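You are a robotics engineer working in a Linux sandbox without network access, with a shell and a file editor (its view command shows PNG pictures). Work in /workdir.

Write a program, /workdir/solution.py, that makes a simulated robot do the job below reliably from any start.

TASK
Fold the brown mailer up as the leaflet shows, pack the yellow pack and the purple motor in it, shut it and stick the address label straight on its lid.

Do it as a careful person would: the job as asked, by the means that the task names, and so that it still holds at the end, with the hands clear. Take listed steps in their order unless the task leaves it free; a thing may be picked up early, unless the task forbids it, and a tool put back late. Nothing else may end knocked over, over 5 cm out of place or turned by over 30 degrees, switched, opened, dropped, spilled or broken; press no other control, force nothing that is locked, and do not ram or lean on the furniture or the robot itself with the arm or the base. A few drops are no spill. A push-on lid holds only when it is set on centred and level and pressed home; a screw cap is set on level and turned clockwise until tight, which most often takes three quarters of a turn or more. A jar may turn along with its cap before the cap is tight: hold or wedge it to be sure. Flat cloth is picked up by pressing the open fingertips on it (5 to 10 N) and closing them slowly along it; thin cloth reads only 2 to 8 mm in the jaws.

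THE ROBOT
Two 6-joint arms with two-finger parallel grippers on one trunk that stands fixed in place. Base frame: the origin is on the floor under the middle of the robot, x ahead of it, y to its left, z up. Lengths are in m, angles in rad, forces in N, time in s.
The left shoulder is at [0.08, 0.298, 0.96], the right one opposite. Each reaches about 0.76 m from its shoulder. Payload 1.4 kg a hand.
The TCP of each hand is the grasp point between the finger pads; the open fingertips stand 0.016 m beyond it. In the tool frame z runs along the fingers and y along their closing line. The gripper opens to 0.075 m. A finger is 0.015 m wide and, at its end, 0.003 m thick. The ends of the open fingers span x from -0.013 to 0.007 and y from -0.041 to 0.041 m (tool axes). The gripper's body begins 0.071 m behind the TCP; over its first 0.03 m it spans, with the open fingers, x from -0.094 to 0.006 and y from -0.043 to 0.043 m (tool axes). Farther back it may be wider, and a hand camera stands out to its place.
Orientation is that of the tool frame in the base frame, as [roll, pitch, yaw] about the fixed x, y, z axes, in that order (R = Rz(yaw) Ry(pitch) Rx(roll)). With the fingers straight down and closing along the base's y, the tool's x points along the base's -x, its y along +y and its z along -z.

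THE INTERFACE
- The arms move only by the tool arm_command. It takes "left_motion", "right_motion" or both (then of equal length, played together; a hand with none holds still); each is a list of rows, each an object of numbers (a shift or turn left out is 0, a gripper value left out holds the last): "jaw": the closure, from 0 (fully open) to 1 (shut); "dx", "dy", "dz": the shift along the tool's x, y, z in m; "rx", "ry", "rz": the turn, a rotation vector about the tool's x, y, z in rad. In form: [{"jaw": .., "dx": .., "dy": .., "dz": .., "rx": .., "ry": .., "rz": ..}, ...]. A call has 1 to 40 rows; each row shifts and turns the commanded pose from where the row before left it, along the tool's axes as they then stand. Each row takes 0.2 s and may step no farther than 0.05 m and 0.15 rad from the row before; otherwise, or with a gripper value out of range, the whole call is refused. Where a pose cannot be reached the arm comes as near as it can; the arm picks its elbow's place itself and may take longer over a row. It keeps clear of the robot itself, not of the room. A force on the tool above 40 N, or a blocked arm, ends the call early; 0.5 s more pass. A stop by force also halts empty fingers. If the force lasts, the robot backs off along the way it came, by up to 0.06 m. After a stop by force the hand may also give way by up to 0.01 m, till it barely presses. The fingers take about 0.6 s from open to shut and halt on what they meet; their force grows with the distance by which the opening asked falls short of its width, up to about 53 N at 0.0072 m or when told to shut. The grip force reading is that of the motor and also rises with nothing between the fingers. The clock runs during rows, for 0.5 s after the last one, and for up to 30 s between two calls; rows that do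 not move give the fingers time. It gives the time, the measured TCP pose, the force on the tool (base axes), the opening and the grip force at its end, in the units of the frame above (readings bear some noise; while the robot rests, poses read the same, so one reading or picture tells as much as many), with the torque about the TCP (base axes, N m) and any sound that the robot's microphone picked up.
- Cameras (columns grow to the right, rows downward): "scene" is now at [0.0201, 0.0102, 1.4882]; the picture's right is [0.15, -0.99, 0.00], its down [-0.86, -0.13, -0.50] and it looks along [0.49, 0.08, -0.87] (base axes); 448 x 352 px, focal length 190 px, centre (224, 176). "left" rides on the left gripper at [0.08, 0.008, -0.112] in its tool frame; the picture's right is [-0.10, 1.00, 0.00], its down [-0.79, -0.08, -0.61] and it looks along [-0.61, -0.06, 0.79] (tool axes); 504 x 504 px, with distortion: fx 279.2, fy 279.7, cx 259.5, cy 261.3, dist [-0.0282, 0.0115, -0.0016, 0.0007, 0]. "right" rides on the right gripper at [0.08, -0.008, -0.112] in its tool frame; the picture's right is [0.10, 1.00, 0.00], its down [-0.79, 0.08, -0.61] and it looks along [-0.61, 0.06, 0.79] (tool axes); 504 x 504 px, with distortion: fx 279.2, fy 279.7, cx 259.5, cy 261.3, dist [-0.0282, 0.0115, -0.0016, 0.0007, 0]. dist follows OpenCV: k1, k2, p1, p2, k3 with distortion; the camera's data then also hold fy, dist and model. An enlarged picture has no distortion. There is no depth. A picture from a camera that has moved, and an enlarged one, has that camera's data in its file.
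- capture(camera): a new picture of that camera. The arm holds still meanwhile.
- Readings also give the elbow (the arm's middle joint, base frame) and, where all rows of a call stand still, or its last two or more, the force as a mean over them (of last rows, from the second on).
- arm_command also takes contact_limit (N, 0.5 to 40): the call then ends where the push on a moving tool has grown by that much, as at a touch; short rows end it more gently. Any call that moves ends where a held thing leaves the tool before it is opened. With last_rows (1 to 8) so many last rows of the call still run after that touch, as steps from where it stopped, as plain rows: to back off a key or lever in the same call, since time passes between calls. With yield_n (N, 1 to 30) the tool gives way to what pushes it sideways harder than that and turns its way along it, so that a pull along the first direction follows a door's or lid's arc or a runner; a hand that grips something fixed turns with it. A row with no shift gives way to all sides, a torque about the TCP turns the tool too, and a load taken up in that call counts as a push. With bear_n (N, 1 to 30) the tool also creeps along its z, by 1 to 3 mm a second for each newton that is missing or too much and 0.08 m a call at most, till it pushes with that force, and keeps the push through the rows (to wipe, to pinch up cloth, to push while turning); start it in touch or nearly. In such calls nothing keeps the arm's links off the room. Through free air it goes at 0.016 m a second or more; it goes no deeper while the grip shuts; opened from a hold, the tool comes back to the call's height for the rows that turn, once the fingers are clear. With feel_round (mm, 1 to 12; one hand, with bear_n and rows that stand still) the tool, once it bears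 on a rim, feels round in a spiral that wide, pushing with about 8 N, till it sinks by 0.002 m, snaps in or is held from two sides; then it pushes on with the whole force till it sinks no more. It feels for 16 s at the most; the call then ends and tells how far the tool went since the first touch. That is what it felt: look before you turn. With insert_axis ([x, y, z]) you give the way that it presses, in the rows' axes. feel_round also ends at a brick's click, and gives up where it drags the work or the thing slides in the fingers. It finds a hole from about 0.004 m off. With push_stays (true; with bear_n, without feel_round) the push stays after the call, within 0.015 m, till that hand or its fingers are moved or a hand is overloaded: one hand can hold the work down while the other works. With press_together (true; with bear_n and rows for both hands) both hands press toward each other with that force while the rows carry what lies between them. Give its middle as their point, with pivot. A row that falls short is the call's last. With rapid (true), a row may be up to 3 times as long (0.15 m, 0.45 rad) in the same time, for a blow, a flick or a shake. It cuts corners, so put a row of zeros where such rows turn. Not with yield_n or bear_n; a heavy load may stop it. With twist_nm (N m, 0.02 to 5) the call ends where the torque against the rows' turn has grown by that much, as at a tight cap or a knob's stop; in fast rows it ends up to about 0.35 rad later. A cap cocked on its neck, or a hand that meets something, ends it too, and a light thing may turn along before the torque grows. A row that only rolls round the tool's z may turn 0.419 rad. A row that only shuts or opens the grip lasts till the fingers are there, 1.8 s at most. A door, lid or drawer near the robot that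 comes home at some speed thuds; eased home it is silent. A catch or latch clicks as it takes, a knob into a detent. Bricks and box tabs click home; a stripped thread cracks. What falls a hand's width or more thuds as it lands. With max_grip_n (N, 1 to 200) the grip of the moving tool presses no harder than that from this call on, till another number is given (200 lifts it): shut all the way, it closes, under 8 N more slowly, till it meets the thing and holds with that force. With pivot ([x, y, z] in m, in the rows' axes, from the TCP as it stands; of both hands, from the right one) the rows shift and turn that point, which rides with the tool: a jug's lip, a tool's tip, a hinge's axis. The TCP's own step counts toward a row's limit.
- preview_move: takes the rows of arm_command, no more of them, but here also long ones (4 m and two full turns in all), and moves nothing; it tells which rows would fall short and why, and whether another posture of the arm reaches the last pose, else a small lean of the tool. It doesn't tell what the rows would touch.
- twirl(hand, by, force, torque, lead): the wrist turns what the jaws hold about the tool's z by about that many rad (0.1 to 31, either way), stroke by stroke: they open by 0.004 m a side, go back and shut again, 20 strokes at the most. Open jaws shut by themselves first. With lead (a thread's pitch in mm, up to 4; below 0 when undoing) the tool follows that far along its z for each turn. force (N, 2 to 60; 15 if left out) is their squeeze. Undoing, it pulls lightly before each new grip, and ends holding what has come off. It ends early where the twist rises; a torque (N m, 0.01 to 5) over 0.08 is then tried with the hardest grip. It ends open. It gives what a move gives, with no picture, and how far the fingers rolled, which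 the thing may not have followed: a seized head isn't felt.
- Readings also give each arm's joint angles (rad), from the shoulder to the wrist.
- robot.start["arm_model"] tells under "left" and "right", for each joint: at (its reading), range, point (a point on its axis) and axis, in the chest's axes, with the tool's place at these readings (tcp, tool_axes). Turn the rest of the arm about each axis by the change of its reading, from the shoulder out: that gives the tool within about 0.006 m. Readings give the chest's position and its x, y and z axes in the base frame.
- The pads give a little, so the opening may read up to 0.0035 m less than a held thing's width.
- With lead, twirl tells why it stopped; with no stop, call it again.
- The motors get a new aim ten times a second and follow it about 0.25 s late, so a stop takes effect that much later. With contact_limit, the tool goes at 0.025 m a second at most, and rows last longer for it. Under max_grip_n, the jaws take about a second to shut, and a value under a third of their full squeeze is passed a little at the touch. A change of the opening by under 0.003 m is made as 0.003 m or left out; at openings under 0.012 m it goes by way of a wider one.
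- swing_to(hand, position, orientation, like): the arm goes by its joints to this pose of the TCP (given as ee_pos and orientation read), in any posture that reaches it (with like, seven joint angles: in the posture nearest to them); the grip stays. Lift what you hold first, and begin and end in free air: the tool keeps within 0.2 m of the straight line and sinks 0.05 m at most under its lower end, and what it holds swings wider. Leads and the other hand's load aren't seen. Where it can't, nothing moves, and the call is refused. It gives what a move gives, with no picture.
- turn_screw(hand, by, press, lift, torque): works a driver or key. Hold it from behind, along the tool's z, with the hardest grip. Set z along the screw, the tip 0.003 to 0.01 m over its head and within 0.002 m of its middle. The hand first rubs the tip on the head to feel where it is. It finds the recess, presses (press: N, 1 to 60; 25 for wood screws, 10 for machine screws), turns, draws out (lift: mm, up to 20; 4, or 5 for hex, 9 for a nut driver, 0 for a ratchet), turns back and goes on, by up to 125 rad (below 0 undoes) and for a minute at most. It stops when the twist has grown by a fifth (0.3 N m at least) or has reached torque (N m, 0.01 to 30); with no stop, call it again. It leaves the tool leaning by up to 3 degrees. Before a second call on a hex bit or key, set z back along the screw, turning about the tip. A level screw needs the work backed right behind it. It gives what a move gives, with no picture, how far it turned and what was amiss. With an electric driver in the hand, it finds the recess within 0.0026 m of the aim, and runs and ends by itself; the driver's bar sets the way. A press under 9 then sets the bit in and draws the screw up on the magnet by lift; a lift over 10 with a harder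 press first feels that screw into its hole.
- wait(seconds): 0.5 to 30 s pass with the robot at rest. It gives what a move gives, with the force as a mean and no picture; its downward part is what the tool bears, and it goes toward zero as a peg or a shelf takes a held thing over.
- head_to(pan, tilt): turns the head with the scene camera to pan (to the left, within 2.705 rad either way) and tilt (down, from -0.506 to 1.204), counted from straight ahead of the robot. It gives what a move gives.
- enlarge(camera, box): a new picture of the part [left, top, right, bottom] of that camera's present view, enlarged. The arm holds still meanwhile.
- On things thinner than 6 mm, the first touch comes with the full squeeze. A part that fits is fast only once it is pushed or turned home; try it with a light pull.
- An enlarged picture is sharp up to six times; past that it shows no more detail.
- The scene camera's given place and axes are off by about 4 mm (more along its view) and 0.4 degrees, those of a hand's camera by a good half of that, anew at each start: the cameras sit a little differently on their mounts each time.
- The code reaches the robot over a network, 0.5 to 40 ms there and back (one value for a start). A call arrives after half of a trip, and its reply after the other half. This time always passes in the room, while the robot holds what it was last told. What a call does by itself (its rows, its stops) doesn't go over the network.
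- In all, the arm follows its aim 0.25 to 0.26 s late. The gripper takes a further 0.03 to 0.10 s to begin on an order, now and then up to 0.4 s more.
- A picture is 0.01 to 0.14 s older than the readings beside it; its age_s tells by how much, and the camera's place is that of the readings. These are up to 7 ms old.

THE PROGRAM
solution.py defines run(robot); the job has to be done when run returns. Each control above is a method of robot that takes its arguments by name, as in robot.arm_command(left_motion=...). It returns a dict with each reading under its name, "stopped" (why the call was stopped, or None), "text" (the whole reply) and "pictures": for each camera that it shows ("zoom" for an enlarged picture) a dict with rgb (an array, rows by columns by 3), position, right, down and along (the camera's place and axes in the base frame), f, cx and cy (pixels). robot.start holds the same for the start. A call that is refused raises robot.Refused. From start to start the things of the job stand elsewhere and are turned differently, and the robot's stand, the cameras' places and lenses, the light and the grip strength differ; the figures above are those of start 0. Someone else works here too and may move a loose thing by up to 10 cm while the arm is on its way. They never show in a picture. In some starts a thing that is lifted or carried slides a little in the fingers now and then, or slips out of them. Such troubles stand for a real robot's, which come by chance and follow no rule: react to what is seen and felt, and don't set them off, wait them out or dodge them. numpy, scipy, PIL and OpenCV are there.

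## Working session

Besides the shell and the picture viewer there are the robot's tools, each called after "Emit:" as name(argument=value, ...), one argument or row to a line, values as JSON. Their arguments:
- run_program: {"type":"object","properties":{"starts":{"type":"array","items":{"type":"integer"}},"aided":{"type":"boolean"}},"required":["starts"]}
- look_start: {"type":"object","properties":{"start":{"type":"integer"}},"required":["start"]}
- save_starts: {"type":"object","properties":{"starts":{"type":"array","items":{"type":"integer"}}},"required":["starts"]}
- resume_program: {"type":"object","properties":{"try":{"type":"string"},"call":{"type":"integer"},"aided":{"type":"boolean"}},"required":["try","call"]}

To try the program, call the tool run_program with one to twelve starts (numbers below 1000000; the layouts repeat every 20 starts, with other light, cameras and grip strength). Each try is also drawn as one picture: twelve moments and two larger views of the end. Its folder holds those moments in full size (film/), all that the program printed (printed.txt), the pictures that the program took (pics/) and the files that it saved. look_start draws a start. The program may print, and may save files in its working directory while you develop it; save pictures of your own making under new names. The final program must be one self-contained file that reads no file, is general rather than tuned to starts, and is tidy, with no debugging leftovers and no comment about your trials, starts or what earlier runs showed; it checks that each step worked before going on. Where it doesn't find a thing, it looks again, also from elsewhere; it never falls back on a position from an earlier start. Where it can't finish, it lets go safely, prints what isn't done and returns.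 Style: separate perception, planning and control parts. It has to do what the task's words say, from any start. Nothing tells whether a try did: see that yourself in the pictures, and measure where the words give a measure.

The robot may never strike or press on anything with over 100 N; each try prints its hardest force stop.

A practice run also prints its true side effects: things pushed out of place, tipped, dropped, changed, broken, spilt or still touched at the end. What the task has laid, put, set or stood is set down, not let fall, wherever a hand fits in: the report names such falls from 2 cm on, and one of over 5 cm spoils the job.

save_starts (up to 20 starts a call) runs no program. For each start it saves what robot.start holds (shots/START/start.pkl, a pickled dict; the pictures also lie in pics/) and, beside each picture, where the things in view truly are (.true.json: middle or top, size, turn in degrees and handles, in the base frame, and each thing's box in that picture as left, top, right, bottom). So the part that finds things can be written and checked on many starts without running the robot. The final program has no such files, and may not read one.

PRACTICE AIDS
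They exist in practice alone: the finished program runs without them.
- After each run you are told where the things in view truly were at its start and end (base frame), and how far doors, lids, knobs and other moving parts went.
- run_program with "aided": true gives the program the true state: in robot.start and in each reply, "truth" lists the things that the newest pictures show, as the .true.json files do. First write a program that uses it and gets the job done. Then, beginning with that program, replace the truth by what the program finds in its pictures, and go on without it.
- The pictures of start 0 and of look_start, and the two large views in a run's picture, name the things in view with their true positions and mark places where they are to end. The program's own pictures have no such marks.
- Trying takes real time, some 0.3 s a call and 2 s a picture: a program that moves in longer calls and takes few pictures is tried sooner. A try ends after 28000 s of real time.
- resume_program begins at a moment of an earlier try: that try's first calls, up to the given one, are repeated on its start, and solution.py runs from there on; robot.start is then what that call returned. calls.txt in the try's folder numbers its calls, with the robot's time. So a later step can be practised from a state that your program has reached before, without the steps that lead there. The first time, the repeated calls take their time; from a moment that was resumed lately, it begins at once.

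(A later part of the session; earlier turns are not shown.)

```bash
cd /workdir && cat src/f_plan.py src/g_moves.py
```

```text
# ======================================================================================
# Planning: hand poses for a piece of work, and routes between them
# ======================================================================================
class Way:
    """A place for a point of the tool, the tool's axes, the jaws' opening and the push, in the base frame."""

    def __init__(self, T, opening=0.0, point=TIP, force=(0, 0, 0)):
        self.T, self.opening, self.point, self.force = T, opening, np.asarray(point, float), np.asarray(force, float)
        self.room = PLENTY

    def pushing(self, force):
        return Way(self.T, self.opening, self.point, force)

    def opened(self, opening):
        return Way(self.T, opening, self.point, self.force)

    def moved(self, shift):
        return Way(shifted(self.T, shift), self.opening, self.point)

    def backed(self, distance):
        return self.moved(-distance * self.T[..., :3, 2])


def way(frame, place, R, opening=0.0, point=TIP, force=(0, 0, 0)):
    """A Way that is given in another frame."""
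    return Way(frame @ pose(np.asarray(place) - turned(R, point), R), opening, point, turned(frame[..., :3, :3], force))


@dataclass
class Stage:
    """One moment of a piece of work: the scene then, the hands' ways and what their fingers touch."""
    scene: Scene
    ways: dict
    touched: dict
    anchored: bool = False     # the ways do not go by the mailer's place
    step: float = 0.02         # length of the rows that lead here
    free: bool = False         # the hands come here by any free route ...
    load: tuple = None         # ... maybe with a block in the jaws
    pause: float = None        # seconds of rest
    settle: bool = False       # the working hand makes good what it lags
    check: object = None       # raises Trouble unless all is well
    grip: float = None         # the greatest squeeze from here on
    weighed: bool = True


class Script:
    """The stages of a piece of work for a working and a holding hand; what is not given anew stays as it is."""

    def __init__(self, hand, scene, touched=(), held=(), anchored=False):
        self.hand, self.scene, self.anchored, self.ways, self.stages = hand, scene, anchored, {}, []
        self.touched = {hand: touched, other_than(hand): held}

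    def add(self, work=None, hold=None, scene=None, **manner):
        given = {self.hand: work, other_than(self.hand): hold}
        self.ways = {**self.ways, **{hand: w for hand, w in given.items() if w}}
        self.scene = scene or self.scene
        self.stages.append(Stage(self.scene, self.ways, self.touched, self.anchored, **manner))

    def via(self, *given, **manner):
        """A stage that lies so near to others that its room need not be looked at."""
        self.add(*given, weighed=False, **manner)

    def or_else(self, **angles):
        """The last stage has to leave room at these angles, too."""
        self.stages.append(Stage(self.scene.but(**angles), self.ways, self.touched, step=None))


def leeway(arms, stages, cost, limit, moves=None):
    """For each candidate: the least room (m) that the arms have in these stages, and its cost with that of the
    tight places added. Candidates whose cost passes the limit are given up.

    With `moves`, the mailer is first taken along these displacements, and the work is done at the last one."""
    count, joints, stages = len(cost), {}, [stage for stage in stages if stage.weighed]
    least, cost = np.full(count, PLENTY), cost.copy()

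    def weigh(room, which=slice(None), weight=1):
        least[which] = np.minimum(least[which], room)
        cost[which] += weight * np.maximum(WANTED_ROOM - room, 0) ** 3 / WANTED_ROOM ** 2

    if moves:
        before, *between, after = (stages[0].scene.room_to_move(moved) for moved in moves)
        weigh(np.minimum(after, np.min(between, 0) + 0.008 - np.minimum(before, 0.004)), weight=4)
    for stage in stages:
        for hand, w in stage.ways.items():
            if w not in joints:
                arm, moved = arms[hand], moves[-1] if moves and not stage.anchored else np.eye(4)
                q = np.broadcast_to(arm.joints_for(moved @ w.T, 2), (count, 6))
                joints[w] = [q, q + arm.lead(q, turned(moved[..., :3, :3], w.force), w.point) if w.force.any() else q]
                slack = np.minimum(arm.slack(np.array(joints[w])).min(0), arm.slack(arm.solve(inv(arm.foot) @ moved @ w.T)))
                weigh(np.minimum(w.room, 0.004 + 0.08 * slack))
    cost[np.argsort(cost)[300:]] += 1
    limit = min(limit, 1.0)
    for stage in stages:
        alive = np.flatnonzero(cost <= limit)
        if not len(alive):
            break
        limbs = {hand: [Limb(arms[hand], q[alive], w.opening, truly) for q, truly in zip(joints[w], (True, False))]
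                 for hand, w in stage.ways.items()}
        for hand, (true, aimed) in limbs.items():
            room = stage.scene.room(true, stage.touched[hand], moved=moves[-1][alive] if moves else None)
            weigh(np.minimum(room, aimed.room_to_trunk()), alive)
        if len(limbs) == 2:
            weigh(np.min([a.room_to_limb(b) for a, b in zip(limbs["left"], limbs["right"])], 0), alive)
    return least, np.where(cost <= limit, cost, cost + 1)


def breed(judge, ranges, seed=0, hint=None, rounds=16, count=160, kept=16):
    """Values in these ranges of which the judge thinks best, with the room and the cost that it gives them."""
    rng = np.random.default_rng(seed)
    low, high = np.array(list(ranges.values()), float).T
    values = rng.uniform(low, high, (1200, len(low)))
    if hint:
        known = [name in hint for name in ranges]
        values[:1 if all(known) else 300, known] = [hint[name] for name in ranges if name in hint]
    best = np.zeros((0, len(low) + 2))
    for turn in range(rounds):
        least, cost = judge(dict(zip(ranges, values.T)), best[-1, -1] if turn else np.inf)
        best = np.vstack([best, np.c_[values, least, cost]])
        best = best[np.argsort(best[:, -1])[:kept]]
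        a, b, c = best[rng.integers(kept, size=(3, count)), :-2]
        step = rng.normal(size=a.shape) * (high - low) * 10 ** rng.uniform(-1.7, -0.5, (count, 1))
        values = a + (b - c) * rng.uniform(-0.4, 0.6, (count, 1)).clip(0) + step * (rng.uniform(size=a.shape) < 0.35)
        values = np.clip(values, low, high)
    return dict(zip(ranges, best[0])), best[0, -2], best[0, -1]


HANDY_PLACE = pose([0.42, 0, 0], rot(-Z * np.pi / 2))
RELOCATIONS = dict(shift_x=(-0.12, 0.12), shift_y=(-0.16, 0.16), swing=(-60, 60))


def handy_place(scene, from_feeder):
    """The place where both arms reach the mailer best, as far as the feeder allows."""
    return shifted(HANDY_PLACE, vec(0, max(scene.blocks["feeder"][0][1, 3] + from_feeder, 0.02), scene.floor))


def awkwardness(box, place=HANDY_PLACE):
    """A cost that grows as the mailer stands farther from a place."""
    return 0.02 * np.linalg.norm((box - place)[..., :2, 3], axis=-1) + 0.003 * np.abs(yaw_of(inv(place) @ box))


def relocation(box, share, shift_x, shift_y, swing):
    return pose(share * vec(shift_x, shift_y, 0)) @ turn_about(box[:3, 3], vec(0, 0, rad(share * swing)))


class Plan:
    """The best values for a hand's script, with the mailer where it is or where it had better be."""

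    def __init__(self, arms, scene, script_of, hand, ranges, dislike, seed, hint, elsewhere=False):
        def parted(values):
            return {name: values[name] for name in ranges}, {name: values.get(name, 0.0) for name in RELOCATIONS}

        def judge(values, limit):
            own, place = parted(values)
            cost = 0 * next(iter(own.values())) + (dislike(**own) if dislike else 0)
            moves = [relocation(scene.box, share, **place) for share in np.linspace(0, 1, 7)]
            return leeway(arms, script_of(hand, **own).stages, cost + awkwardness(moves[-1] @ scene.box), limit, elsewhere and moves)

        values, self.room, self.cost = breed(judge, {**ranges, **RELOCATIONS} if elsewhere else ranges, seed, hint, 26 if elsewhere else 16)
        self.hand, (self.values, place) = hand, parted(values)
        self.move = relocation(scene.box, 1, **place)


JOINT_REACH = np.array([0.45, 0.45, 0.4, 0.3, 0.22, 0.15])     # m of hand travel per rad, roughly


def joint_line(a, b, step=0.025):
    return np.linspace(a, b, int(np.linalg.norm((b - a) * JOINT_REACH) / step) + 2)


def route(arm, scene, start, goal, opening, other, load=None):
    """Joint angles that lead from start to goal clear of the scene and the other limb, or None."""
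    def room(q):
        limb = Limb(arm, q, opening, load=load)
        least = np.minimum(scene.room(limb, tips_may_touch=False), limb.room_to_limb(other))
        return np.minimum(least, limb.points[..., 2].min(-1) - scene.floor)

    ends = room(np.array([start, goal]))

    def free(q, spare=0.0):
        wanted = 0.02
        for end, there in zip((start, goal), ends):
            wanted = np.minimum(wanted, there - 0.002 + 0.12 * np.linalg.norm((q - end) * JOINT_REACH, axis=1))
        return room(q) >= wanted + spare

    def joined(a, b):
        return free(joint_line(a, b)).all()

    if joined(start, goal):
        return [goal]
    rng, nodes, known = np.random.default_rng(0), np.array([start, goal]), {}
    for spread in (0.04, 0.07, 0.11, 0.16):
        vias = start + rng.uniform(-0.2, 1.2, (400, 1)).clip(0, 1) * (goal - start)
        T = arm.chain(vias)[0]
        back, up = rng.uniform(-1, 2, (2, 400, 1)).clip(0) * spread
        vias = arm.solve(shifted(T, up * Z - back * T[:, :3, 2])) + rng.normal(size=(400, 6)) * rng.uniform(size=(400, 1)) * spread / JOINT_REACH
        vias = vias[arm.slack(vias) > 0.05]
        nodes = np.vstack([nodes, vias[free(vias, 0.006)] if len(vias) else vias])
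        length = cdist(nodes * JOINT_REACH, nodes * JOINT_REACH)
        graph = np.where(length <= np.sort(length, 1)[:, [min(12, len(nodes) - 1)]], length, 0)
        for _ in range(40):
            for edge in [edge for edge, fine in known.items() if not fine]:
                graph[edge] = graph[edge[::-1]] = 0
            before, path = dijkstra(graph, False, 1, True)[1], [0]
            while path[-1] not in (1, -9999):
                path.append(before[path[-1]])
            if path[-1] != 1:
                break
            edges = list(zip(path, path[1:]))
            known.update({edge: joined(*nodes[list(edge)]) for edge in edges if edge not in known})
            if all(known[edge] for edge in edges):
                kept = [0]
                while kept[-1] < len(path) - 1:
                    kept.append(next(k for k in range(len(path) - 1, 0, -1)
                                     if k == kept[-1] + 1 or joined(nodes[path[kept[-1]]], nodes[path[k]])))
                return [nodes[path[k]] for k in kept[1:]]
    return None


def viewpoints(arm, scene, other, view, camera, count=8):
    """Joint angles, as unlike each other as can be, from which a hand's camera (at this pose on the tool) sees the blank."""
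    rng, middle = np.random.default_rng(0), apply(scene.box, BACK_CREASE)
    home = np.degrees(np.arctan2(*(arm.base - middle)[1::-1]))
    T = pose(middle + rng.uniform((-0.2, -0.2, 0.08), (0.12, 0.2, 0.17), (5000, 3)),
             aim(*rng.uniform((0, 0, home - 130), (360, 60, home + 130), (5000, 3)).T))
    T = T[arm.slack(arm.solve(T)) > 0.2]
    pixels = view.pixels(apply(view.T @ inv(T @ camera) @ scene.box, EDGE_POINT[EDGE_CUT]))
    seen = (view.shows(pixels, 25) & (sample(np.float32(view.hidden), pixels) < 0.5)).mean(1)
    q = arm.solve(T[np.argsort(-seen)[:max((seen > 0.55).sum(), 60)]])
    limb = Limb(arm, q, 0)
    q = q[np.minimum(scene.room(limb, tips_may_touch=False), limb.room_to_limb(other) - 0.02) > 0.029]
    chosen = [0]
    for _ in range(count - 1):
        chosen.append(np.argmax(cdist(q, q[chosen]).min(1)))
    for k in range(1, count):
        chosen[k:] = sorted(chosen[k:], key=lambda later: np.linalg.norm(q[later] - q[chosen[k - 1]]))
    return q[chosen]


# ======================================================================================
# Planning: the ways of the fingertips, in the frame of the mailer
# ======================================================================================
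TIP_HALF_WIDTH = 0.007
SET_SHARE = 0.56           # of the angle at which a crease is held for some seconds, it keeps this share
SHUT_FINGERS = np.array([p for s in np.arange(0, 0.081, 0.005) for p in finger_corners(0, s)]) - TIP
LID_AND_WINGS = both_halves([(0.126, 0.11), (0.126, 0.28)])
FRONT_AND_EARS = both_halves([(0.127, -0.1165), (0.127, -0.05)])
BLANK_BARS = both_halves([(0.218, -0.046), (0.218, 0.046)]), both_halves([(0.066, -0.1165), (0.066, 0.27)])
PUSHED_EDGES = np.array([[(side * u, v, 0), (side * out_u, out_v, 0)] for side in (-1, 1) for u, v, out_u, out_v in (
    (0.07, -0.1165, 0, -1), (0.1272, -0.085, 1, 0), (0.195, -0.047, 0, -1), (0.195, 0.047, 0, 1), (0.128, 0.176, 1, 0), (0.067, 0.245, 1, 0))])

# Of each item: where it is gripped, its widths there, the quarter turns between grips, the squeeze, points that the
# fingers keep off, the turn after which it looks the same, where it is set down in the mailer (u, v, yaw), the play in
# that yaw, and the span of u in which it may end.
ITEMS = {"pack": dict(grip=(0, 0, 0.004), widths=np.array([0.04, 0.056]), every=1, squeeze=9, spared=[(0, 0, -0.1)],
                        alike=180, seat=(0.02, 0.004, 90), turns=(0, 0), span=(0.026, 0.044)),
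         "motor": dict(grip=(0.019, 0, -0.007), widths=np.array([0.026, 0.026]), every=2, squeeze=30, alike=0,
                        spared=[(0.006, y, z) for y in (-0.014, 0.014) for z in (-0.01, 0.002)] + [(-0.026, 0, 0.018)],
                        seat=(-0.021, 0.004, 0), turns=(-22, 22), span=(-0.031, -0.008))}
LABEL_SEAT = pose([0.008, 0.001, 0.0665])


def tip_reach(R, direction, opening=0.0):
    """How far the fingertips stand out from their middle in a direction."""
    return TIP_HALF_WIDTH * np.abs(dot(R[..., 0], direction)) + (opening / 2 + FINGER_END) * np.abs(dot(R[..., 1], direction))


def pad(R, opening, direction):
    """The end of the pad that faces in this direction."""
    return vec(0, -np.sign(dot(R[..., 1], direction)) * opening / 2, TIP[2])


def straddling(box, u, v, heading, tilt, opening=0.06):
    """Both fingertips set on the flat card, apart, so that it can neither slide nor turn."""
    R = aim(heading, tilt, heading + 180)
    return way(box, vec(u, v, CARD / 2 + tip_reach(R, Z)), R, opening)


def scooping(scene, u, R, opening, squeeze, lift, depth):
    """A pad, with the axes R (base frame), against the front wall's free edge, which friction carries round the back crease."""
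    edge = apply(scene.panel("front"), vec(u, -0.1165, 0))
    along = unit(apply(scene.panel("front"), -0.1165 * Y) - apply(scene.box, BACK_CREASE))
    return way(np.eye(4), edge - CARD / 3 * Z, R, opening, pad(R, opening, np.cross(Z, scene.box[:3, 0])) - depth * Z,
               lift * np.cross(along, scene.box[:3, 0]) - squeeze * along)


def sweeping(frame, outline, u, v, R, push=0.0, parts=()):
    """Shut fingers with the axes R (base frame) against the outer face of a panel that lies at this frame.

    Of the parts of the panel, they should touch the first and stay off the others."""
    R = frame[:3, :3].T @ R
    P = vec(u, v, 0)[..., None, :] + SHUT_FINGERS @ np.swapaxes(R, -1, -2)
    reach = [(P[..., 2] - np.maximum(beyond(part, P), 0)).max(-1) for part in (outline, *parts)]
    w = way(frame, vec(u, v, -reach[0] - CARD / 2), R, force=vec(0, 0, push))
    w.room = 0.009 + 1.5 * (reach[1] - np.max(reach[2:], 0)) if parts else PLENTY
    return w


def rectangle(u0, u1, v0, v1):
    return np.array([(u0, v0), (u1, v0), (u1, v1), (u0, v1)])


def with_one_finger(shut, opening, direction):
    """The way of shut fingers, made by the one of the open fingers that lies toward this direction."""
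    point = pad(shut.T[..., :3, :3], opening, -direction)
    return Way(shut.T @ pose(TIP - point), opening, point, shut.force)


def pinching(frame, place, heading, flip, opening=0.0):
    """The jaws round a panel that lies at this frame, the fingers pointing along `heading` in its plane."""
    z = vec(cos(heading), sin(heading), 0)
    y = (np.sign(flip) + 0 * heading)[..., None] * Z
    return way(frame, place, np.stack([np.cross(y, z), y, z], -1), opening)


def leaning(across, lean):
    """Tool axes with the jaws closing along u: the tips swung toward +u by `across`, and toward +v by `lean`."""
    return rot(vec(0, -rad(across), 0)) @ aim(90, lean, -90)


def between(first, last, share):
    return [a + share * (b - a) for a, b in zip(first, last)]
```

```bash
cd /workdir && cat devjob.py dev.py solution.py ov.sh st.sh lg.sh why.py
```

```text
import pickle,time,os,glob,json,sys,traceback
np.set_printoptions(precision=4,suppress=True,linewidth=200)
deg=np.degrees
def cached_arms(n):
    st=pickle.load(open(f'/workdir/shots/{n}/start.pkl','rb')); A={h:Arm(st,h) for h in HANDS}
    return st,A
def from_truth(truth,S=None):
    S=Scene(np.eye(4),{},{},0.7505) if S is None else S.but()
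    for t in truth or []:
        nm=t['name']
        if nm=='brown mailer': S.box=pose([t['centre'][0],t['centre'][1],0.7505],rot(Z*rad(t['yaw']))); S.tilt=t['tilt']; S.z=t['centre'][2]; S.box=pose(t['centre'],S.box[:3,:3]@rot(-X*rad(t['tilt']))) if t['tilt']>1 else S.box
        elif nm in('yellow pack','purple motor'): S.blocks[nm.split()[1]]=(pose(t['centre'],rot(Z*rad(t['yaw']))),np.array(t['size']))
        elif nm=='address label' and 'feeder' not in S.blocks: S.blocks['feeder']=(pose([t['centre'][0]+0.031,t['centre'][1],0.787],rot(-Z*np.pi/2)),SIZES['feeder'])
        elif 'now' in t and nm.startswith('brown mailer'):
            w=nm.split()[2:]; sd={'left':'L','right':'R'}.get(w[0],''); n=' '.join(w[1:] if sd else w)
            S.angles[{'front wall':'front','back wall':'back','tuck flap':'tuck','outer wall':'outer','wall top':'top','inner wall':'inner','lid wing':'wing'}.get(n,n).replace(' ','_')+sd]=t['now']
    T={t['name'][13:]:t for t in truth or [] if 'pivot' in t and t['name'].startswith('brown mailer')}; B=inv(S.box)
    def axis_angle(part):
        for sd,sg in (('left',1),('right',-1)):
            if sd+' '+part in T: a=sg*B[:3,:3]@T[sd+' '+part]['axis']; return a
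    a=axis_angle('back ear')
    if 'back wall' not in T and a is not None: S.angles['back']=deg(np.arctan2(a[2],a[1]))
    a=axis_angle('front ear')
    if 'front wall' not in T and a is not None: S.angles['front']=deg(np.arctan2(-a[2],a[1]))
    a=axis_angle('lid wing')
    if 'lid' not in T and a is not None: S.angles['lid']=(deg(np.arctan2(a[2],a[1]))-S.angles['back']+90)%360-90
    for sd,sg in (('left',-1),('right',1)):
        tag=sd[0].upper()
        if sd+' outer wall' not in T and sd+' wall top' in T: p=apply(B,T[sd+' wall top']['pivot']); S.angles['outer'+tag]=deg(np.arctan2(p[2],sg*p[0]-0.083))
    return S
def true_state(truth):
    """state vector with nan for what the truth leaves out"""
    S=from_truth(truth,Scene(np.eye(4)*np.nan,dict.fromkeys(HINGES,np.nan),{},0.7505))
    w=[t for t in truth if 'lid wing' in t['name']]
    if w and np.isnan(S.angles['back']):
        B=inv(S.box); a=B[:3,:3]@w[0]['axis']*(1 if 'left' in w[0]['name'] else -1); p=apply(B,w[0]['pivot'])-BACK_CREASE-0.0497*unit(a); tot=deg(np.arctan2(a[2],a[1]))%360
        b=deg(np.arctan2(p[2],p[1])); tot-=360*(tot>300)
        if abs(b-tot)<4: p=apply(B,w[0]['pivot'])-BACK_CREASE; b=tot=deg(np.arctan2(p[2],p[1]))
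        S.angles.update(back=b,lid=tot-b)
    return state_of(S)
def start_scene(n):
    S=None
    for f in glob.glob(f'/workdir/shots/{n}/pics/*.true.json'):
        d=json.load(open(f)); S=from_truth(d if isinstance(d,list) else d.get('things',d),S)
    f=S.blocks['feeder'][0][:3,3]; S.board=np.array([f[0]-0.031+0.072,f[1]+0.315,.7505])+np.array([[-.21,-.43,0],[.21,-.43,0],[.21,.43,0],[-.21,.43,0]])
    return S
def fmt(d): return ' '.join('%s=%.3g'%kv for kv in d.items())
def log(*a):
    if 'DRY' in os.environ: print(*a)
    else:
        with open('log.txt','a') as f: print(*a,file=f)
_Hands=Hands
class Hands(_Hands):
    n=0; truth=None; unsure=set()
    def call(s,c,**a):
        r=_Hands.call(s,c,**a); s.n+=1; s.truth=r.get('truth',s.truth)
        odd=[l for l in r['text'].split('\n') if l and not l.startswith(('t:','left_','right_','chest','head','truth','stops so far','left joints allow','right joints allow'))]
        if odd and c in('arm_command','wait'): log('   TEXT',s.n,c,str(odd)[:250])
        if c in('enlarge','capture') and 'DRY' not in os.environ:
            p=dict(next(iter(r['pictures'].values()))); p['rgb']=cv2.imencode('.png',p['rgb'])[1]
            pickle.dump((p,{k:v for k,v in s.reading.items() if k not in('pictures','truth')},s.truth,a),open('p_%03d.pkl'%s.n,'wb'))
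        return r
    def __getstate__(s): return {**{k:v for k,v in vars(s).items() if k!='robot'},'reading':{k:v for k,v in s.reading.items() if k!='pictures'}}
def load_pic(f):
    p,reading,truth,a=pickle.load(open(f,'rb')); p['rgb']=cv2.imdecode(p['rgb'],1); return p,reading,truth,a
Eyes.__getstate__=lambda s:{**vars(s),'whole':slim(s.whole)}
def slim(v):
    w=View.__new__(View); vars(w).update({k:x for k,x in vars(v).items() if np.size(x)<100}); return w
_route=route
def route(*a,**k):
    t=time.process_time(); r=_route(*a,**k)
    if time.process_time()-t>1 or r is None: log('   route',a[0].hand,r and len(r),'%.1fs'%(time.process_time()-t))
    return r
def short(n): return n.replace('front_ear','fe').replace('back_ear','be')
def brief(x,t=None):
    o=['%.0f %.0f %.1f'%(x[0]*1e3,x[1]*1e3,x[2])]
    for k in range(3,len(STATE)):
        bad=t is not None and abs(x[k]-t[k])>(2.5 if STATE[k] in('back','front','lid') else 6)
        if abs(x[k])>4 or bad: o.append('%s=%.0f'%(short(STATE[k]),x[k])+('(!%.0f)'%t[k] if bad else ''))
    return ' '.join(o)
class Stop(BaseException): pass
_Job=Job
class Job(_Job):
    stop=staticmethod(lambda j,key:False); film=(); W=np.eye(4); key=('',()); cpu=0
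    def chosen(s,what,p,elsewhere):
        log('  plan',what,p.hand,fmt(p.values),'room %.0f cost %.0f'%(p.room*1e3,p.cost*1e3),'%.0fs'%(time.process_time()-s.cpu),'ELSEWHERE '+brief(state_of(s.scene.but(p.move@s.scene.box)))[:16] if elsewhere else ''); s.cpu=time.process_time(); return p
    def noticed(s,t): log('  TROUBLE',type(t).__name__,t)
    def starting(s,key):
        s.key=key; s.cpu=time.process_time(); log('STEP',key[0],*key[1],'try',s.attempt,'call',s.hands.n,'t=%.0f'%s.hands.reading['t'])
        pickle.dump(s,open('mark_%03d_%.2f.pkl'%(s.hands.n,s.hands.reading['t']),'wb'))
        if Job.stop(s,key): raise Stop
    def truly(s):
        return true_state(s.hands.truth) if s.hands.truth else None
    def note(s,stage):
        h=s.hands; k=next((k for k,x in enumerate(s.script.stages) if x is stage),stage)
        if s.key[0] in Job.film: s.view_mailer()
        t=s.truly()
        log('    ',k,'c%d'%h.n,*['%s o%.0f e%s F%s'%(a[0],h.opening(a)*1e3,np.int32((h.miss(a)*1e3).round()).tolist(),np.int32(np.round(h.reading[a+'_wrist_force'])).tolist()) for a in s.script.ways],'|',brief(t) if t is not None else '')
    def things(s):
        S=from_truth(s.hands.truth); o=[]
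        for n,(T,_) in s.scene.blocks.items():
            B=inv(s.scene.box) if s.scene.holds(n) else np.eye(4); o.append('%s%s %.0f %.0f %.0f'%(n,'IN'*int(s.scene.holds(n)),*(B@T)[:2,3]*1e3,deg(yaw_of(B@T))))
            if n in S.blocks: e=(s.W@T-S.blocks[n][0])[:2,3]*1e3; o.append('(%.0f %.0f %.0f)'%(*e,(deg(yaw_of(s.W@T@inv(S.blocks[n][0])))+90)%(180 if n=='pack' else 360)-90))
        return ' '.join(o)
    def survey(s):
        _Job.survey(s)
        if s.hands.truth: s.W=from_truth(s.hands.truth).box@inv(s.scene.box)
    def calibrate(s,hand):
        ok=_Job.calibrate(s,hand); x=s.arms[hand].errors; log('cal',hand,ok,deg(x[:6]).round(1),(x[6:9]*1e3).round(),(x[12:15]*1e3).round()); return ok
    def view_mailer(s):
        v=_Job.view_mailer(s); s.seen=s.truly(); s.pic=s.hands.n; return v
    def look(s,worked=(),or_else=()):
        if 'DRY' not in os.environ: s.clear_view(); pickle.dump((s.scene,s.doubts(worked),*or_else),open('before_%03d.pkl'%(s.hands.n+1),'wb'))
        _Job.look(s,worked,or_else); t=s.seen; x=state_of(s.scene); e='' if t is None else (state_of(s.scene.but(s.W@s.scene.box))-t)[:3]*[1e3,1e3,1]
        log('  look p%d'%s.pic,brief(x,t),'ERR %s'%e.round() if len(e) and abs(e).max()>2.5 else '','|',s.things())
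        if s.label is not None: L=inv(s.scene.box)@s.label; log('  label',(L[:3,3]*1e3).round(),'%.1f'%deg(yaw_of(L)))
    def find_closely(s,name): _Job.find_closely(s,name); log('  close p%d'%s.hands.n,s.things())
    def check_unmoved(s):
        try: _Job.check_unmoved(s)
        finally:
            if s.bare>.005: log('  bare %.3f p%d'%(s.bare,s.hands.n))
    def confirm(s,*a):
        try: _Job.confirm(s,*a)
        finally: log('  confirm %.2f p%d'%(s.bare,s.hands.n))
    def __getstate__(s): return {**vars(s),'script':None}
Scene.__getstate__=lambda s:{k:v for k,v in vars(s).items() if k in('box','angles','blocks','floor','board')}
def dev_run(robot,first=None):
    j=None
    try:
        if robot.start['t']>0:
            js=[pickle.load(open(f,'rb')) for f in sorted(glob.glob('/workdir/runs/*/mark_*_%.2f.pkl'%robot.start['t']),reverse=True)]
            j=min(js,key=lambda j:round(sum(np.abs(np.array(j.hands.reading[h+'_ee_pos'])-robot.start[h+'_ee_pos']).sum() for h in HANDS),3)); j.hands.robot=robot
            if first: first(j)
        else: j=Job(robot); j.prepare()
        j.work(); end='DONE'
    except Stop: end='STOP'
    except Trouble as e: end='GAVE UP %s'%e
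    except Exception: log(traceback.format_exc()); end='EXC'
    log(end,j.key,'t=%.0f cpu=%.0f'%(j.hands.reading['t'],time.process_time())); print(end,j.key)
import pickle,time,os,glob,json,sys,types,traceback
sys.path.insert(0,"/workdir")
os.environ.setdefault('OMP_NUM_THREADS','1'); os.environ.setdefault('OPENBLAS_NUM_THREADS','1')
sol=sys.modules['sol']=types.ModuleType('sol')
for f in sorted(glob.glob(os.environ.get('SRC','/workdir/src')+'/[a-z]_*.py'))+['/workdir/devjob.py']: exec(compile(open(f).read(),f,'exec'),vars(sol))
globals().update({k:v for k,v in vars(sol).items() if not k.startswith('__')})
cv2.setNumThreads(1)
exec(open('/workdir/dev.py').read())
Job.stop=staticmethod(lambda j,key: j.attempt>=3 or j.hands.reading['t']>1400)
def run(robot): dev_run(robot)
#!/bin/bash
# overview: steps and troubles on one line per start
r=$1; shift
for n in "$@"; do echo -n "== $n: "; awk '/^STEP/{s=$2; for(i=3;$i!="try";i++) s=s $i; gsub(/fold_|crease_|_side|set_|_wall|_label|_lid/,"",s); gsub(/earback/,"be",s); gsub(/earfront/,"fe",s); printf " %s",s; if($(i+1)>0) printf "#%s@%s",$(i+1),$(i+3)} /TROUBLE/{$1=""; if($2=="Postponed" && NF==2) printf "~"; else {$2=""; printf "[%s]",substr($0,3,38)}} /^(DONE|STOP|GAVE|EXC)/{printf " => %s",$0} END{print ""}' runs/${r}_start$n/log.txt; done
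#!/bin/bash
# st.sh RUN PATTERN starts... : the log's steps that match
r=$1; p=$2; shift; shift
for n in "$@"; do echo "== $n"; awk -v p="STEP $p" '/^STEP/{on=($0 ~ "^"p)} on' runs/${r}_start$n/log.txt | sed -E 's/ \| pack .*//; s/([a-z_]+)=(-?[0-9]+\.[0-9]{3})[0-9]+/\1=\2/g; s/^ +/ /; s/, /,/g' | cut -c1-${W:-190}; done
#!/bin/bash
# short view of a log
sed -E 's/plan (.*) (left|right) .* room/plan \1 \2 room/' "$@" | cut -c1-200
"""why.py START [markfile] : per-stage room of the next step's plan for both hands"""
__name__='x'
exec(open('/workdir/dry.py').read())
def explain(j,script):
    o=[]
    for k,st in enumerate(script.stages):
        if not st.weighed: continue
        r={}; L={}
        for h,w in st.ways.items():
            a=j.arms[h]; q=a.joints_for(w.T); L[h]=Limb(a,q[None],w.opening)
            s=min(a.slack(q),a.slack(q+a.lead(q,w.force,w.point)),a.slack(a.solve(inv(a.foot)@w.T)))
            r[h[0]+'reach']=0.004+0.08*s; r[h[0]+'scene']=st.scene.room(L[h],st.touched[h])[0]; r[h[0]+'own']=np.min(w.room)
        if len(L)==2: r['arms']=L['left'].room_to_limb(L['right'])[0]
        t=' '.join('%s=%.0f'%(n,v*1e3) for n,v in r.items() if v<0.01)
        if t: o.append('%d: %s'%(k,t))
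    print('   ','; '.join(o))
def plan(what,script_of,ranges_of,dislike=None,hands=HANDS,movable=True):
    for h in hands:
        p=Plan(j.arms,j.scene,script_of,h,ranges_of(h),dislike,0,None); print(what,h,fmt(p.values),'room %.0f cost %.0f'%(p.room*1e3,p.cost*1e3)); explain(j,script_of(h,**p.values))
    raise Stop
j=dry_job(int(sys.argv[1]))
if len(sys.argv)>2:
    m=pickle.load(open(glob.glob(sys.argv[2] if sys.argv[2][0]=='/' else '/workdir/'+sys.argv[2])[0],'rb')); j.scene,j.done,j.attempts=m.scene,m.done,m.attempts; j.arms.update(m.arms)
j.plan=plan
try: f,a,_=j.next_step(); f(*a)
except Stop: pass
```

```bash
cd /workdir && cat src/e_clear.py
```

```text
# ======================================================================================
# Planning: room for the arms
# ======================================================================================
TIP = np.array([0, 0, 0.016])
FULL_OPENING, FINGER_END, FINGER_LENGTH, FINGER_SPREAD, FINGER_WEDGE = 0.075, 0.003, 0.087, 0.8, 0.30
# Balls that cover the wrist and the forearm: how far along the link from the knuckle, how far off it, radius.
WRIST_BALLS = np.array([(0.076, -0.004, 0.032), (0.069, 0.077, 0.03), (0.04, 0.045, 0.028)])
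FOREARM_BALLS = np.array([(-0.005, 0, 0.046), (0.04, 0.012, 0.037), (0.088, 0.028, 0.052), (0.14, 0.03, 0.046),
                          (0.19, 0.02, 0.048), (0.243, 0.019, 0.072)])
BALL_RADIUS = np.r_[WRIST_BALLS[:, 2], FOREARM_BALLS[:, 2]]
TRUNK_FRONT, TRUNK_TOP = 0.17, 0.865
BEHIND_BOARD = 0.05        # the leaflet stands this far behind the board
PLENTY, WANTED_ROOM = 0.03, 0.02


def coordinates(T, P):
    """The x, y and z that points have in the frames of a stack of poses."""
    into = np.float32(inv(T)[..., :3, :])
    return np.moveaxis(into[..., :3] @ np.float32(np.swapaxes(P, -1, -2)) + into[..., 3:], -2, 0)


def hand_room(T, P, opening, tips_may_touch=True):
    """Room between points and a hand at these poses."""
    x, y, z = coordinates(T, P)
    y, s = np.abs(y), 0.016 - z
    across = y - np.float32(opening / 2)
    room = np.maximum(np.maximum(np.maximum(-s, s - FINGER_LENGTH), x - 0.007),
                      np.maximum((-0.01 - FINGER_SPREAD * s - x) * 0.73, np.maximum((across - FINGER_END - FINGER_WEDGE * s) * 0.96, -across)))
    if tips_may_touch:
        room += np.clip(0.014 - 0.3 * s, 0, 0.014) * (1 + np.maximum(room, 0) / 0.004)
    behind = s > (0.055 if tips_may_touch else 0)
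    x, y, s = x[behind], y[behind], s[behind]
    body = np.maximum(np.maximum(np.abs(x + 0.044) - 0.05, y - 0.044), np.abs(s - 0.102) - 0.015)
    housing = np.maximum(np.sqrt((x + 0.044) ** 2 + y * y) - 0.032, np.abs(s - 0.16) - 0.05)
    camera = np.sqrt((x - 0.082) ** 2 + y * y + (s - 0.132) ** 2) - 0.026
    stalk = np.maximum(np.sqrt(y * y + (s - 0.136) ** 2) - 0.012, np.abs(x - 0.03) - 0.05)
    room[behind] = np.min([room[behind], body, housing, camera, stalk], 0)
    return room


def finger_corners(opening, s):
    """The outer corners of both fingers, s behind their ends."""
    return [(0.007 - k * (0.017 + FINGER_SPREAD * s), sign * (opening / 2 + FINGER_END + FINGER_WEDGE * s), 0.016 - s)
            for k in (0, 1) for sign in (-1, 1)]


def hand_parts(opening):
    """The corners of each finger and of the hand's body."""
    fingers = np.array(finger_corners(opening, 0) + finger_corners(opening, FINGER_LENGTH))
    fingers = np.vstack([fingers, np.clip(fingers, (-1, -opening / 2 - 1e-6, -1), (1, opening / 2 + 1e-6, 1))])
    return fingers[fingers[:, 1] < 0], fingers[fingers[:, 1] > 0], block((-0.094, -0.048, -0.13), (0.006, 0.048, -0.071))


def hand_points(opening):
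    """Points on the surface of a hand, in the tool frame."""
    P = [p for s in (0, 0.02, 0.04, 0.06, 0.08) for p in finger_corners(opening, s)]
    P += [(x, y, z) for x in (-0.094, -0.044, 0.006) for y in (-0.044, 0, 0.044) for z in (-0.071, -0.101)]
    P += [(0.032 * cos(a) - 0.044, 0.032 * sin(a), z) for a in range(0, 360, 60) for z in (-0.13, -0.17)]
    P += [(0.082 + 0.017 * a, 0.02 * b, -0.116 + 0.017 * c) for a in (-1, 1) for b in (-1, 1) for c in (-1, 1)]
    return np.array(P + [(0.02, 0, -0.12), (0.05, 0, -0.12)])


class Limb:
    """An arm and its hand at a stack of joint angles: where it truly is, or where the robot takes it to be.

    The load is a block in the tool frame."""

    def __init__(self, arm, q, opening, truly=True, load=None):
        self.q, self.opening, self.load = q, opening, load
        foot = arm.foot if truly else np.eye(4)
        T, P, A = arm.chain(q + arm.deviation(q) if truly else q)
        self.T = foot @ T
        elbow, knuckle, wrist, across = P[:, 2], P[:, 3], P[:, 4], A[:, 1]
        ahead, back = (wrist - knuckle) / WRIST, (elbow - knuckle) / FOREARM
        self.balls = apply(foot, knuckle[:, None] + np.hstack([
            WRIST_BALLS[:, :2] @ np.stack([ahead, np.cross(ahead, across)], 1),
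            FOREARM_BALLS[:, :2] @ np.stack([back, np.cross(across, back)], 1)]))
        self.points = apply(self.T, hand_points(opening))

    def carried(self, T):
        limb = copy.copy(self)
        limb.T, limb.balls, limb.points = T @ self.T, apply(T, self.balls), apply(T, self.points)
        return limb

    def room_to_points(self, P, tips_may_touch=True):
        room = np.full(len(self.q), PLENTY)
        if self.load and len(P):
            room = np.minimum(room, block_room(self.T @ self.load[0], self.load[1], P))
        near = P[((P > self.points.min(0).min(0) - PLENTY) & (P < self.points.max(0).max(0) + PLENTY)).all(1)]
        if len(near):
            room = np.minimum(room, hand_room(self.T, near, self.opening, tips_may_touch).min(-1))
        for k in np.flatnonzero(self.balls[..., 2].min(0) - BALL_RADIUS - PLENTY < P[:, 2].max(initial=0)):
            ball = self.balls[:, k]
            room = np.minimum(room, np.sqrt(np.abs((dot(P, P) - 2 * ball @ P.T).min(1) + dot(ball, ball))) - BALL_RADIUS[k])
        return room

    def room_to_floor(self, z):
        tips = np.clip(0.02 - 0.4 * (TIP[2] - hand_points(self.opening)[:, 2]), 0, 1)
        low = np.minimum((self.points[..., 2] + tips).min(-1), (self.balls[..., 2] - BALL_RADIUS).min(-1))
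        return (np.minimum(low, apply(self.T, block_points(*self.load, 1))[..., 2].min(-1)) if self.load else low) - z

    def room_to_trunk(self):
        away = lambda P: np.hypot(np.maximum(P[..., 0] - TRUNK_FRONT, 0), np.maximum(P[..., 2] - TRUNK_TOP, 0))
        return np.minimum(away(self.points).min(-1), (away(self.balls) - BALL_RADIUS)[:, :5].min(-1))

    def room_to_limb(self, other):
        apart = self.balls[:, :, None] - other.balls[:, None]
        room = [(np.sqrt(dot(apart, apart)) - BALL_RADIUS - BALL_RADIUS[:, None]).min((1, 2))]
        for a, b in ((self, other), (other, self)):
            room += [hand_room(a.T, b.points, a.opening, False).min(-1) + 0.004,
                     (hand_room(a.T, b.balls, a.opening, False) - BALL_RADIUS).min(-1)]
        return np.min(room, 0) - 0.002

    def pierces(self, panels):
        """Whether a finger goes through one of the panels, which lie at these poses."""
        edges = apply(self.T, finger_corners(self.opening, 0.012) + finger_corners(self.opening, FINGER_LENGTH))
        through = np.zeros(len(self.q), bool)
        for name, T in panels.items():
            a, b = np.split(((edges.reshape(-1, 3) - T[:3, 3]) @ T[:3, :3]).reshape(edges.shape), 2, 1)
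            crossing = a[..., 2] * b[..., 2] < 0
            if crossing.any():
                a, b = a[crossing], b[crossing]
                through[np.nonzero(crossing)[0][beyond(OUTLINES[name], a + (b - a) * a[:, 2:] / (a - b)[:, 2:]) < -0.002]] = True
        return through


def block_points(T, size, gap=0.016):
    """Points on the sides and the top of a block whose middle is at pose T."""
    grid = np.stack(np.meshgrid(*[np.linspace(-0.5, 0.5, int(s / gap) + 2) for s in size]), -1).reshape(-1, 3)
    return apply(T, grid[(np.abs(grid[:, :2]).max(1) > 0.499) | (grid[:, 2] > 0.499)] * size)


def block_room(T, size, P):
    return np.max([np.abs(along) - length / 2 for along, length in zip(coordinates(T, P), size)], 0).min(-1)


class Scene:
    """What is known of the workplace: the mailer's pose and fold angles, and the blocks around it."""

    def __init__(self, box, angles, blocks, floor, board=None):
        self.box, self.blocks, self.floor, self.board = box, dict(blocks), floor, board
        self.angles = {**dict.fromkeys(HINGES, 0.0), **angles}

    def but(self, box=None, **angles):
        return Scene(self.box if box is None else box, {**self.angles, **angles}, self.blocks, self.floor, self.board)

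    def laid_flat(self):
        """The scene once the base, if it stands tipped about its back crease, is pressed down."""
        level = pose(np.r_[apply(self.box, BACK_CREASE)[:2], self.floor], rot(Z * yaw_of(self.box)))
        return self.but(level @ pose(-BACK_CREASE))

    def panel(self, name):
        return self.box @ panel_pose(name, self.angles)

    @cached_property
    def points(self):
        return {name: apply(self.panel(name), P) for name, P in PANEL_POINTS.items()}

    @cached_property
    def raised(self):
        """The poses of the panels that stand up from the board."""
        return {name: self.panel(name) for name, P in self.points.items() if P[:, 2].max() > self.floor + 0.004}

    @cached_property
    def _distances(self):
        shapes = [(apply(self.panel(name), P) - self.box[:3, 3])[:, :2] * 500 + 250 for name, P in PANEL_CORNERS.items()]
        outside = np.uint8(paint((500, 500), shapes) == 0)
        return (cv2.distanceTransform(outside, cv2.DIST_L2, 5) - cv2.distanceTransform(1 - outside, cv2.DIST_L2, 5)) / 500

    def off_mailer(self, P):
        """How far points lie outside the mailer, as seen from above."""
        return sample(self._distances, (P - self.box[:3, 3])[..., :2] * 500 + 250)

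    def on_board(self, P):
        return -beyond(self.board[:, :2], P)

    def holds(self, name):
        return name in self.blocks and beyond(OUTLINES["base"], apply(inv(self.box), self.blocks[name][0][:3, 3])) < 0

    def with_mailer_moved(self, T):
        blocks = {name: (T @ at if self.holds(name) else at, size) for name, (at, size) in self.blocks.items()}
        return Scene(T @ self.box, self.angles, blocks, self.floor, self.board)

    def room_to_move(self, moved):
        """Room of the mailer to the things around it and to the board's rim after each of these moves."""
        things = np.vstack([block_points(*block) for name, block in self.blocks.items() if not self.holds(name)])
        corners = apply(moved, np.vstack([apply(self.panel(name), P) for name, P in PANEL_CORNERS.items()]))
        return np.min([self.off_mailer(apply(inv(moved), things[things[:, 2] < self.floor + 0.005])).min(-1),
                       self.on_board(corners[:, :4]).min(-1), corners[..., 0].min(-1) - TRUNK_FRONT,
                       self.board[:, 0].max() + BEHIND_BOARD - corners[..., 0].max(-1)], 0)

    def placed(self, name, T):
        """The scene with a block at another pose, or without it."""
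        blocks = {**self.blocks, name: (T, SIZES[name])}
        return Scene(self.box, self.angles, {k: block for k, block in blocks.items() if block[0] is not None}, self.floor, self.board)

    def room(self, limb, touched=(), tips_may_touch=True, moved=None):
        """Room of a limb to all but the other arm; the fingers may lie against the touched things.

        The mailer may be taken as moved, differently for each of the limb's postures."""
        room = np.minimum(limb.room_to_floor(self.floor), limb.room_to_trunk())
        if self.board is not None:
            tips = limb.points[:, :4]
            room = np.min([room, self.board[:, 0].max() + BEHIND_BOARD - limb.points[..., 0].max(-1),
                           np.where(tips[..., 2] < self.floor + 0.006, self.on_board(tips) + 0.03, PLENTY).min(-1)], 0)
        near, apart, things = ([np.zeros((0, 3))] for _ in range(3))
        things += [block_points(*block) for name, block in self.blocks.items() if name not in touched and not self.holds(name)]
        apart += [block_points(*block) for name, block in self.blocks.items() if self.holds(name)]
        for name in self.raised:
            (near if name in touched else apart).append(self.points[name][self.points[name][:, 2] > self.floor + 0.004])
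        room = np.minimum(room, limb.room_to_points(np.vstack(things), tips_may_touch))
        limb = limb if moved is None else limb.carried(inv(moved))
        return np.min([room, limb.room_to_points(np.vstack(apart), tips_may_touch), limb.room_to_points(np.vstack(near)) + 0.012,
                       np.where(limb.pierces({name: T for name, T in self.raised.items() if name not in touched}), -0.005, PLENTY)], 0)
```

```bash
cd /workdir && W=260 ./st.sh 076 '(stick_label|smooth_label)' 0 2 | head -60; ls runs/076_start0/mark* | tail -4
```

```text
== 0
STEP stick_label try 0 call 420 t=986
 close p421 packIN 37 6 86 (2 2 1) motorIN -19 7 -16 (3 1 -8) feeder 444 -260 -89 (-0 2 0)
 plan stick the label on right u=-0.002 slant=36.6 skew=-21.9 flip=-1 last_slant=31 hold_heading=-25.7 hold_tilt=26 room 14 cost 18 3s 
 1 c424 r o30 e[-1,0,2] F[-1,0,1] l o20 e[1,1,-2] F[1,0,1] | 510 39 -84.0 front=89 back=91 lid=92 tuck=88 wingL=99 feR=89 outerR=90 topR=89 innerR=90 wingR=102
 confirm 0.05 p425
 2 c427 r o30 e[0,0,-1] F[0,1,0] l o20 e[1,1,-2] F[0,0,0] | 510 39 -84.0 front=89 back=91 lid=92 tuck=88 wingL=99 feR=89 outerR=90 topR=89 innerR=90 wingR=102
 4 c429 r o0 e[1,-1,1] F[-1,0,1] l o20 e[1,1,-2] F[0,0,0] | 510 39 -84.0 front=89 back=91 lid=92 tuck=88 wingL=99 feR=89 outerR=90 topR=89 innerR=90 wingR=102
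 6 c430 r o0 e[-1,0,-3] F[-1,-1,-1] l o20 e[1,1,-2] F[0,0,0] | 510 39 -84.0 front=89 back=91 lid=92 tuck=88 wingL=99 feR=89 outerR=90 topR=89 innerR=90 wingR=102
 8 c434 r o0 e[-1,0,-1] F[0,-1,0] l o20 e[1,1,-2] F[0,0,1] | 510 39 -84.0 front=89 back=91 lid=92 tuck=88 feL=89 outerL=90 topL=90 innerL=90 wingL=99 feR=89 outerR=89 topR=89 innerR=90 wingR=102
 9 c435 r o0 e[3,0,4] F[-1,-3,1] l o20 e[1,1,-2] F[1,0,1] | 510 39 -84.0 front=89 back=91 lid=92 tuck=88 feL=89 outerL=90 topL=90 innerL=90 wingL=99 feR=89 outerR=89 topR=89 innerR=90 wingR=102
 11 c437 r o0 e[2,1,3] F[0,0,0] l o20 e[-1,0,-1] F[2,0,0] | 510 39 -84.0 front=89 back=91 lid=92 tuck=88 feL=89 outerL=90 topL=90 innerL=90 wingL=99 outerR=89 topR=89 innerR=90 wingR=102
 12 c438 r o0 e[2,1,2] F[-1,0,-1] l o20 e[-1,1,-4] F[-2,1,8] | 510 39 -84.0 front=89 back=91 lid=92 tuck=88 beL=90 outerL=90 topL=90 innerL=90 wingL=99 outerR=89 topR=89 innerR=90 wingR=102
 13 c439 r o14 e[1,-1,0] F[0,2,-1] l o20 e[-1,1,-4] F[-4,2,6] | 510 39 -84.0 front=89 back=91 lid=92 tuck=88 beL=90 outerL=90 topL=90 innerL=90 wingL=99 outerR=89 topR=89 innerR=90 wingR=102
 14 c440 r o14 e[1,0,-2] F[1,0,0] l o20 e[-1,1,-4] F[-1,0,6] | 510 39 -84.0 front=89 back=91 lid=92 tuck=88 beL=90 outerL=90 topL=90 innerL=90 wingL=99 outerR=89 topR=89 innerR=90 wingR=102
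 16 c441 r o14 e[0,-3,-3] F[2,1,0] l o20 e[-1,2,-3] F[-5,2,-1] | 510 39 -84.0 front=89 back=91 lid=92 tuck=88 feL=90 outerL=90 topL=90 innerL=90 wingL=99 feR=90 outerR=89 topR=89 innerR=90 wingR=102
 look p443 511 39 -83.5 front=88 back=91 lid=94 tuck=90 feL=95 beL=83 outerL=89 topL=90 innerL=90 wingL=100 feR=95 beR=88 outerR=89 topR=89 innerR=89 wingR=100  | packIN 37 6 86 (2 1 1) motorIN -19 7 -16 (4 0 -8) feeder 444 -260 -89 (-55 -284 0)
 label [10.  6. 62.] -179.0
STEP smooth_label try 0 call 444 t=1027
 plan press the label on left tilt=-10 flip=0.092 room -18 cost 142 1s 
 TROUBLE NoRoom no room to press the label on
 look p449 511 38 -83.5 front=88 back=91 lid=94 tuck=90 feL=95 beL=83 outerL=88 topL=90 innerL=90 wingL=100 feR=95 beR=88 outerR=90 topR=89 innerR=89 wingR=100  | packIN 37 6 86 (2 1 1) motorIN -19 7 -16 (3 -0 -8) feeder 444 -260 -89 (-55 -284 0)
 label [ 9.  6. 62.] -179.8
STEP smooth_label try 1 call 450 t=1034
 plan press the label on left tilt=-10 flip=0.038 room -18 cost 146 1s 
 TROUBLE NoRoom no room to press the label on
 look p455 511 39 -83.5 front=88 back=91 lid=94 tuck=90 feL=95 beL=83 outerL=89 topL=90 innerL=90 wingL=100 feR=95 beR=88 outerR=90 topR=89 innerR=89 wingR=100  | packIN 37 6 86 (2 1 1) motorIN -19 7 -16 (4 -0 -8) feeder 444 -260 -89 (-55 -284 0)
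 label [ 9.  7. 62.] -179.8
STEP smooth_label try 2 call 456 t=1040
 plan press the label on left tilt=-10 flip=0.539 room -22 cost 186 1s 
 TROUBLE NoRoom no room to press the label on
 look p461 511 39 -83.5 front=88 back=91 lid=94 tuck=90 feL=95 beL=83 outerL=89 topL=90 innerL=90 wingL=100 feR=95 beR=88 outerR=89 topR=89 innerR=89 wingR=100  | packIN 37 6 86 (2 2 1) motorIN -19 7 -16 (3 1 -8) feeder 444 -260 -89 (-55 -284 0)
 label [10.  7. 62.] -179.7
STEP smooth_label try 3 call 462 t=1047
STOP ('smooth_label',()) t=1047 cpu=302
== 2
STEP stick_label try 0 call 476 t=1193
 close p477 packIN 43 1 90 (1 -2 1) motorIN -15 4 -15 (3 -2 -6) feeder 451 -236 -90 (-1 1 -0)
 plan stick the label on right u=-0.001 slant=33.8 skew=-18.3 flip=-0.374 last_slant=26.7 hold_heading=-13.6 hold_tilt=48 room 13 cost 17 3s 
 1 c480 r o30 e[1,1,3] F[0,1,0] l o45 e[1,0,2] F[0,0,0] | 509 -22 -95.0 front=89 back=91 lid=92 tuck=88 feR=90 beR=90 outerR=90 topR=90 innerR=89 wingR=99
 confirm 0.02 p481
 2 c483 r o30 e[1,0,1] F[-1,0,0] l o45 e[1,0,2] F[0,1,0] | 509 -22 -95.0 front=89 back=91 lid=92 tuck=88 wingL=99 feR=90 beR=90 outerR=90 topR=90 innerR=89 wingR=99
 4 c485 r o0 e[1,1,-1] F[-1,1,0] l o45 e[1,0,2] F[0,1,1] | 509 -22 -95.0 front=89 back=91 lid=92 tuck=88 wingL=99 feR=90 beR=90 outerR=90 topR=90 innerR=89 wingR=99
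 6 c486 r o0 e[1,0,-1] F[0,0,0] l o45 e[1,0,2] F[-1,1,0] | 509 -22 -95.0 front=89 back=91 lid=92 tuck=88 wingL=99 feR=90 beR=90 outerR=90 topR=90 innerR=89 wingR=99
 8 c490 r o0 e[0,1,1] F[-1,0,0] l o45 e[1,0,2] F[0,0,1] | 509 -22 -95.0 front=89 back=91 lid=92 tuck=88 feL=90 outerL=90 topL=92 innerL=88 wingL=99 feR=90 outerR=90 topR=90 innerR=89 wingR=99
 9 c491 r o0 e[2,1,7] F[0,0,1] l o45 e[1,0,2] F[1,0,0] | 509 -22 -95.0 front=89 back=91 lid=92 tuck=88 feL=90 outerL=90 topL=92 innerL=88 wingL=99 feR=89 outerR=90 topR=90 innerR=89 wingR=99
 11 c493 r o0 e[2,1,7] F[0,0,0] l o20 e[-1,-1,4] F[-3,1,0] | 509 -22 -95.0 front=89 back=91 lid=92 tuck=88 beL=90 outerL=90 topL=92 innerL=88 wingL=99 feR=89 outerR=90 topR=90 innerR=89 wingR=99
 12 c494 r o0 e[0,0,2] F[2,0,-1] l o20 e[-1,1,0] F[3,-1,7] | 509 -22 -95.0 front=89 back=91 lid=92 tuck=88 beL=90 outerL=90 topL=92 innerL=88 wingL=99 feR=89 outerR=90 topR=90 innerR=89 wingR=99
 13 c495 r o14 e[0,1,-2] F[0,0,0] l o20 e[-2,2,-2] F[1,-1,7] | 508 -22 -95.0 front=89 back=91 lid=92 tuck=88 beL=90 outerL=90 topL=92 innerL=88 wingL=99 outerR=90 topR=90 innerR=89 wingR=99
 14 c496 r o14 e[2,0,3] F[0,0,0] l o20 e[-2,2,-2] F[1,-1,7] | 508 -22 -95.0 front=89 back=91 lid=92 tuck=88 beL=90 outerL=90 topL=92 innerL=88 wingL=99 outerR=90 topR=90 innerR=89 wingR=99
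 16 c497 r o14 e[1,0,3] F[0,-1,1] l o20 e[-2,0,-4] F[-2,1,-2] | 508 -22 -95.0 front=89 back=91 lid=92 tuck=88 feL=90 beL=90 outerL=89 topL=92 innerL=88 wingL=99 outerR=90 topR=90 innerR=89 wingR=99
 look p499 512 -15 -95.0 front=88 back=91 lid=94 tuck=100 feL=95 beL=86 outerL=91 topL=90 innerL=90 wingL=100 feR=95 beR=85 outerR=87 topR=90 innerR=90 wingR=96  | packIN 43 1 90 motorIN -15 4 -15 (3 -0 -6) feeder 451 -236 -90 (-43 -212 -0)
 label [13.  3. 62.] -180.0
STEP smooth_label try 0 call 500 t=1236
 plan press the label on right tilt=-10 flip=0.482 room -9 cost 70 1s 
 TROUBLE NoRoom no room to press the label on
 look p505 512 -14 -95.1 front=88 back=91 lid=94 tuck=100 feL=95 beL=86 outerL=92 topL=90 innerL=90 wingL=100 feR=95 beR=85 outerR=86 topR=91 innerR=91 wingR=96 ERR [-0.  3. -0.] | packIN 43 1 90 motorIN -15 4 -15 (3 1 -6) feeder 451 -236 -90 (-43 -212 -0)
 label [14.  3. 62.] -179.9
STEP smooth_label try 1 call 506 t=1241
 plan press the label on right tilt=-10 flip=0.278 room -9 cost 72 1s 
runs/076_start0/mark_444_1027.40.pkl
runs/076_start0/mark_450_1033.90.pkl
runs/076_start0/mark_456_1040.10.pkl
runs/076_start0/mark_462_1046.60.pkl
```

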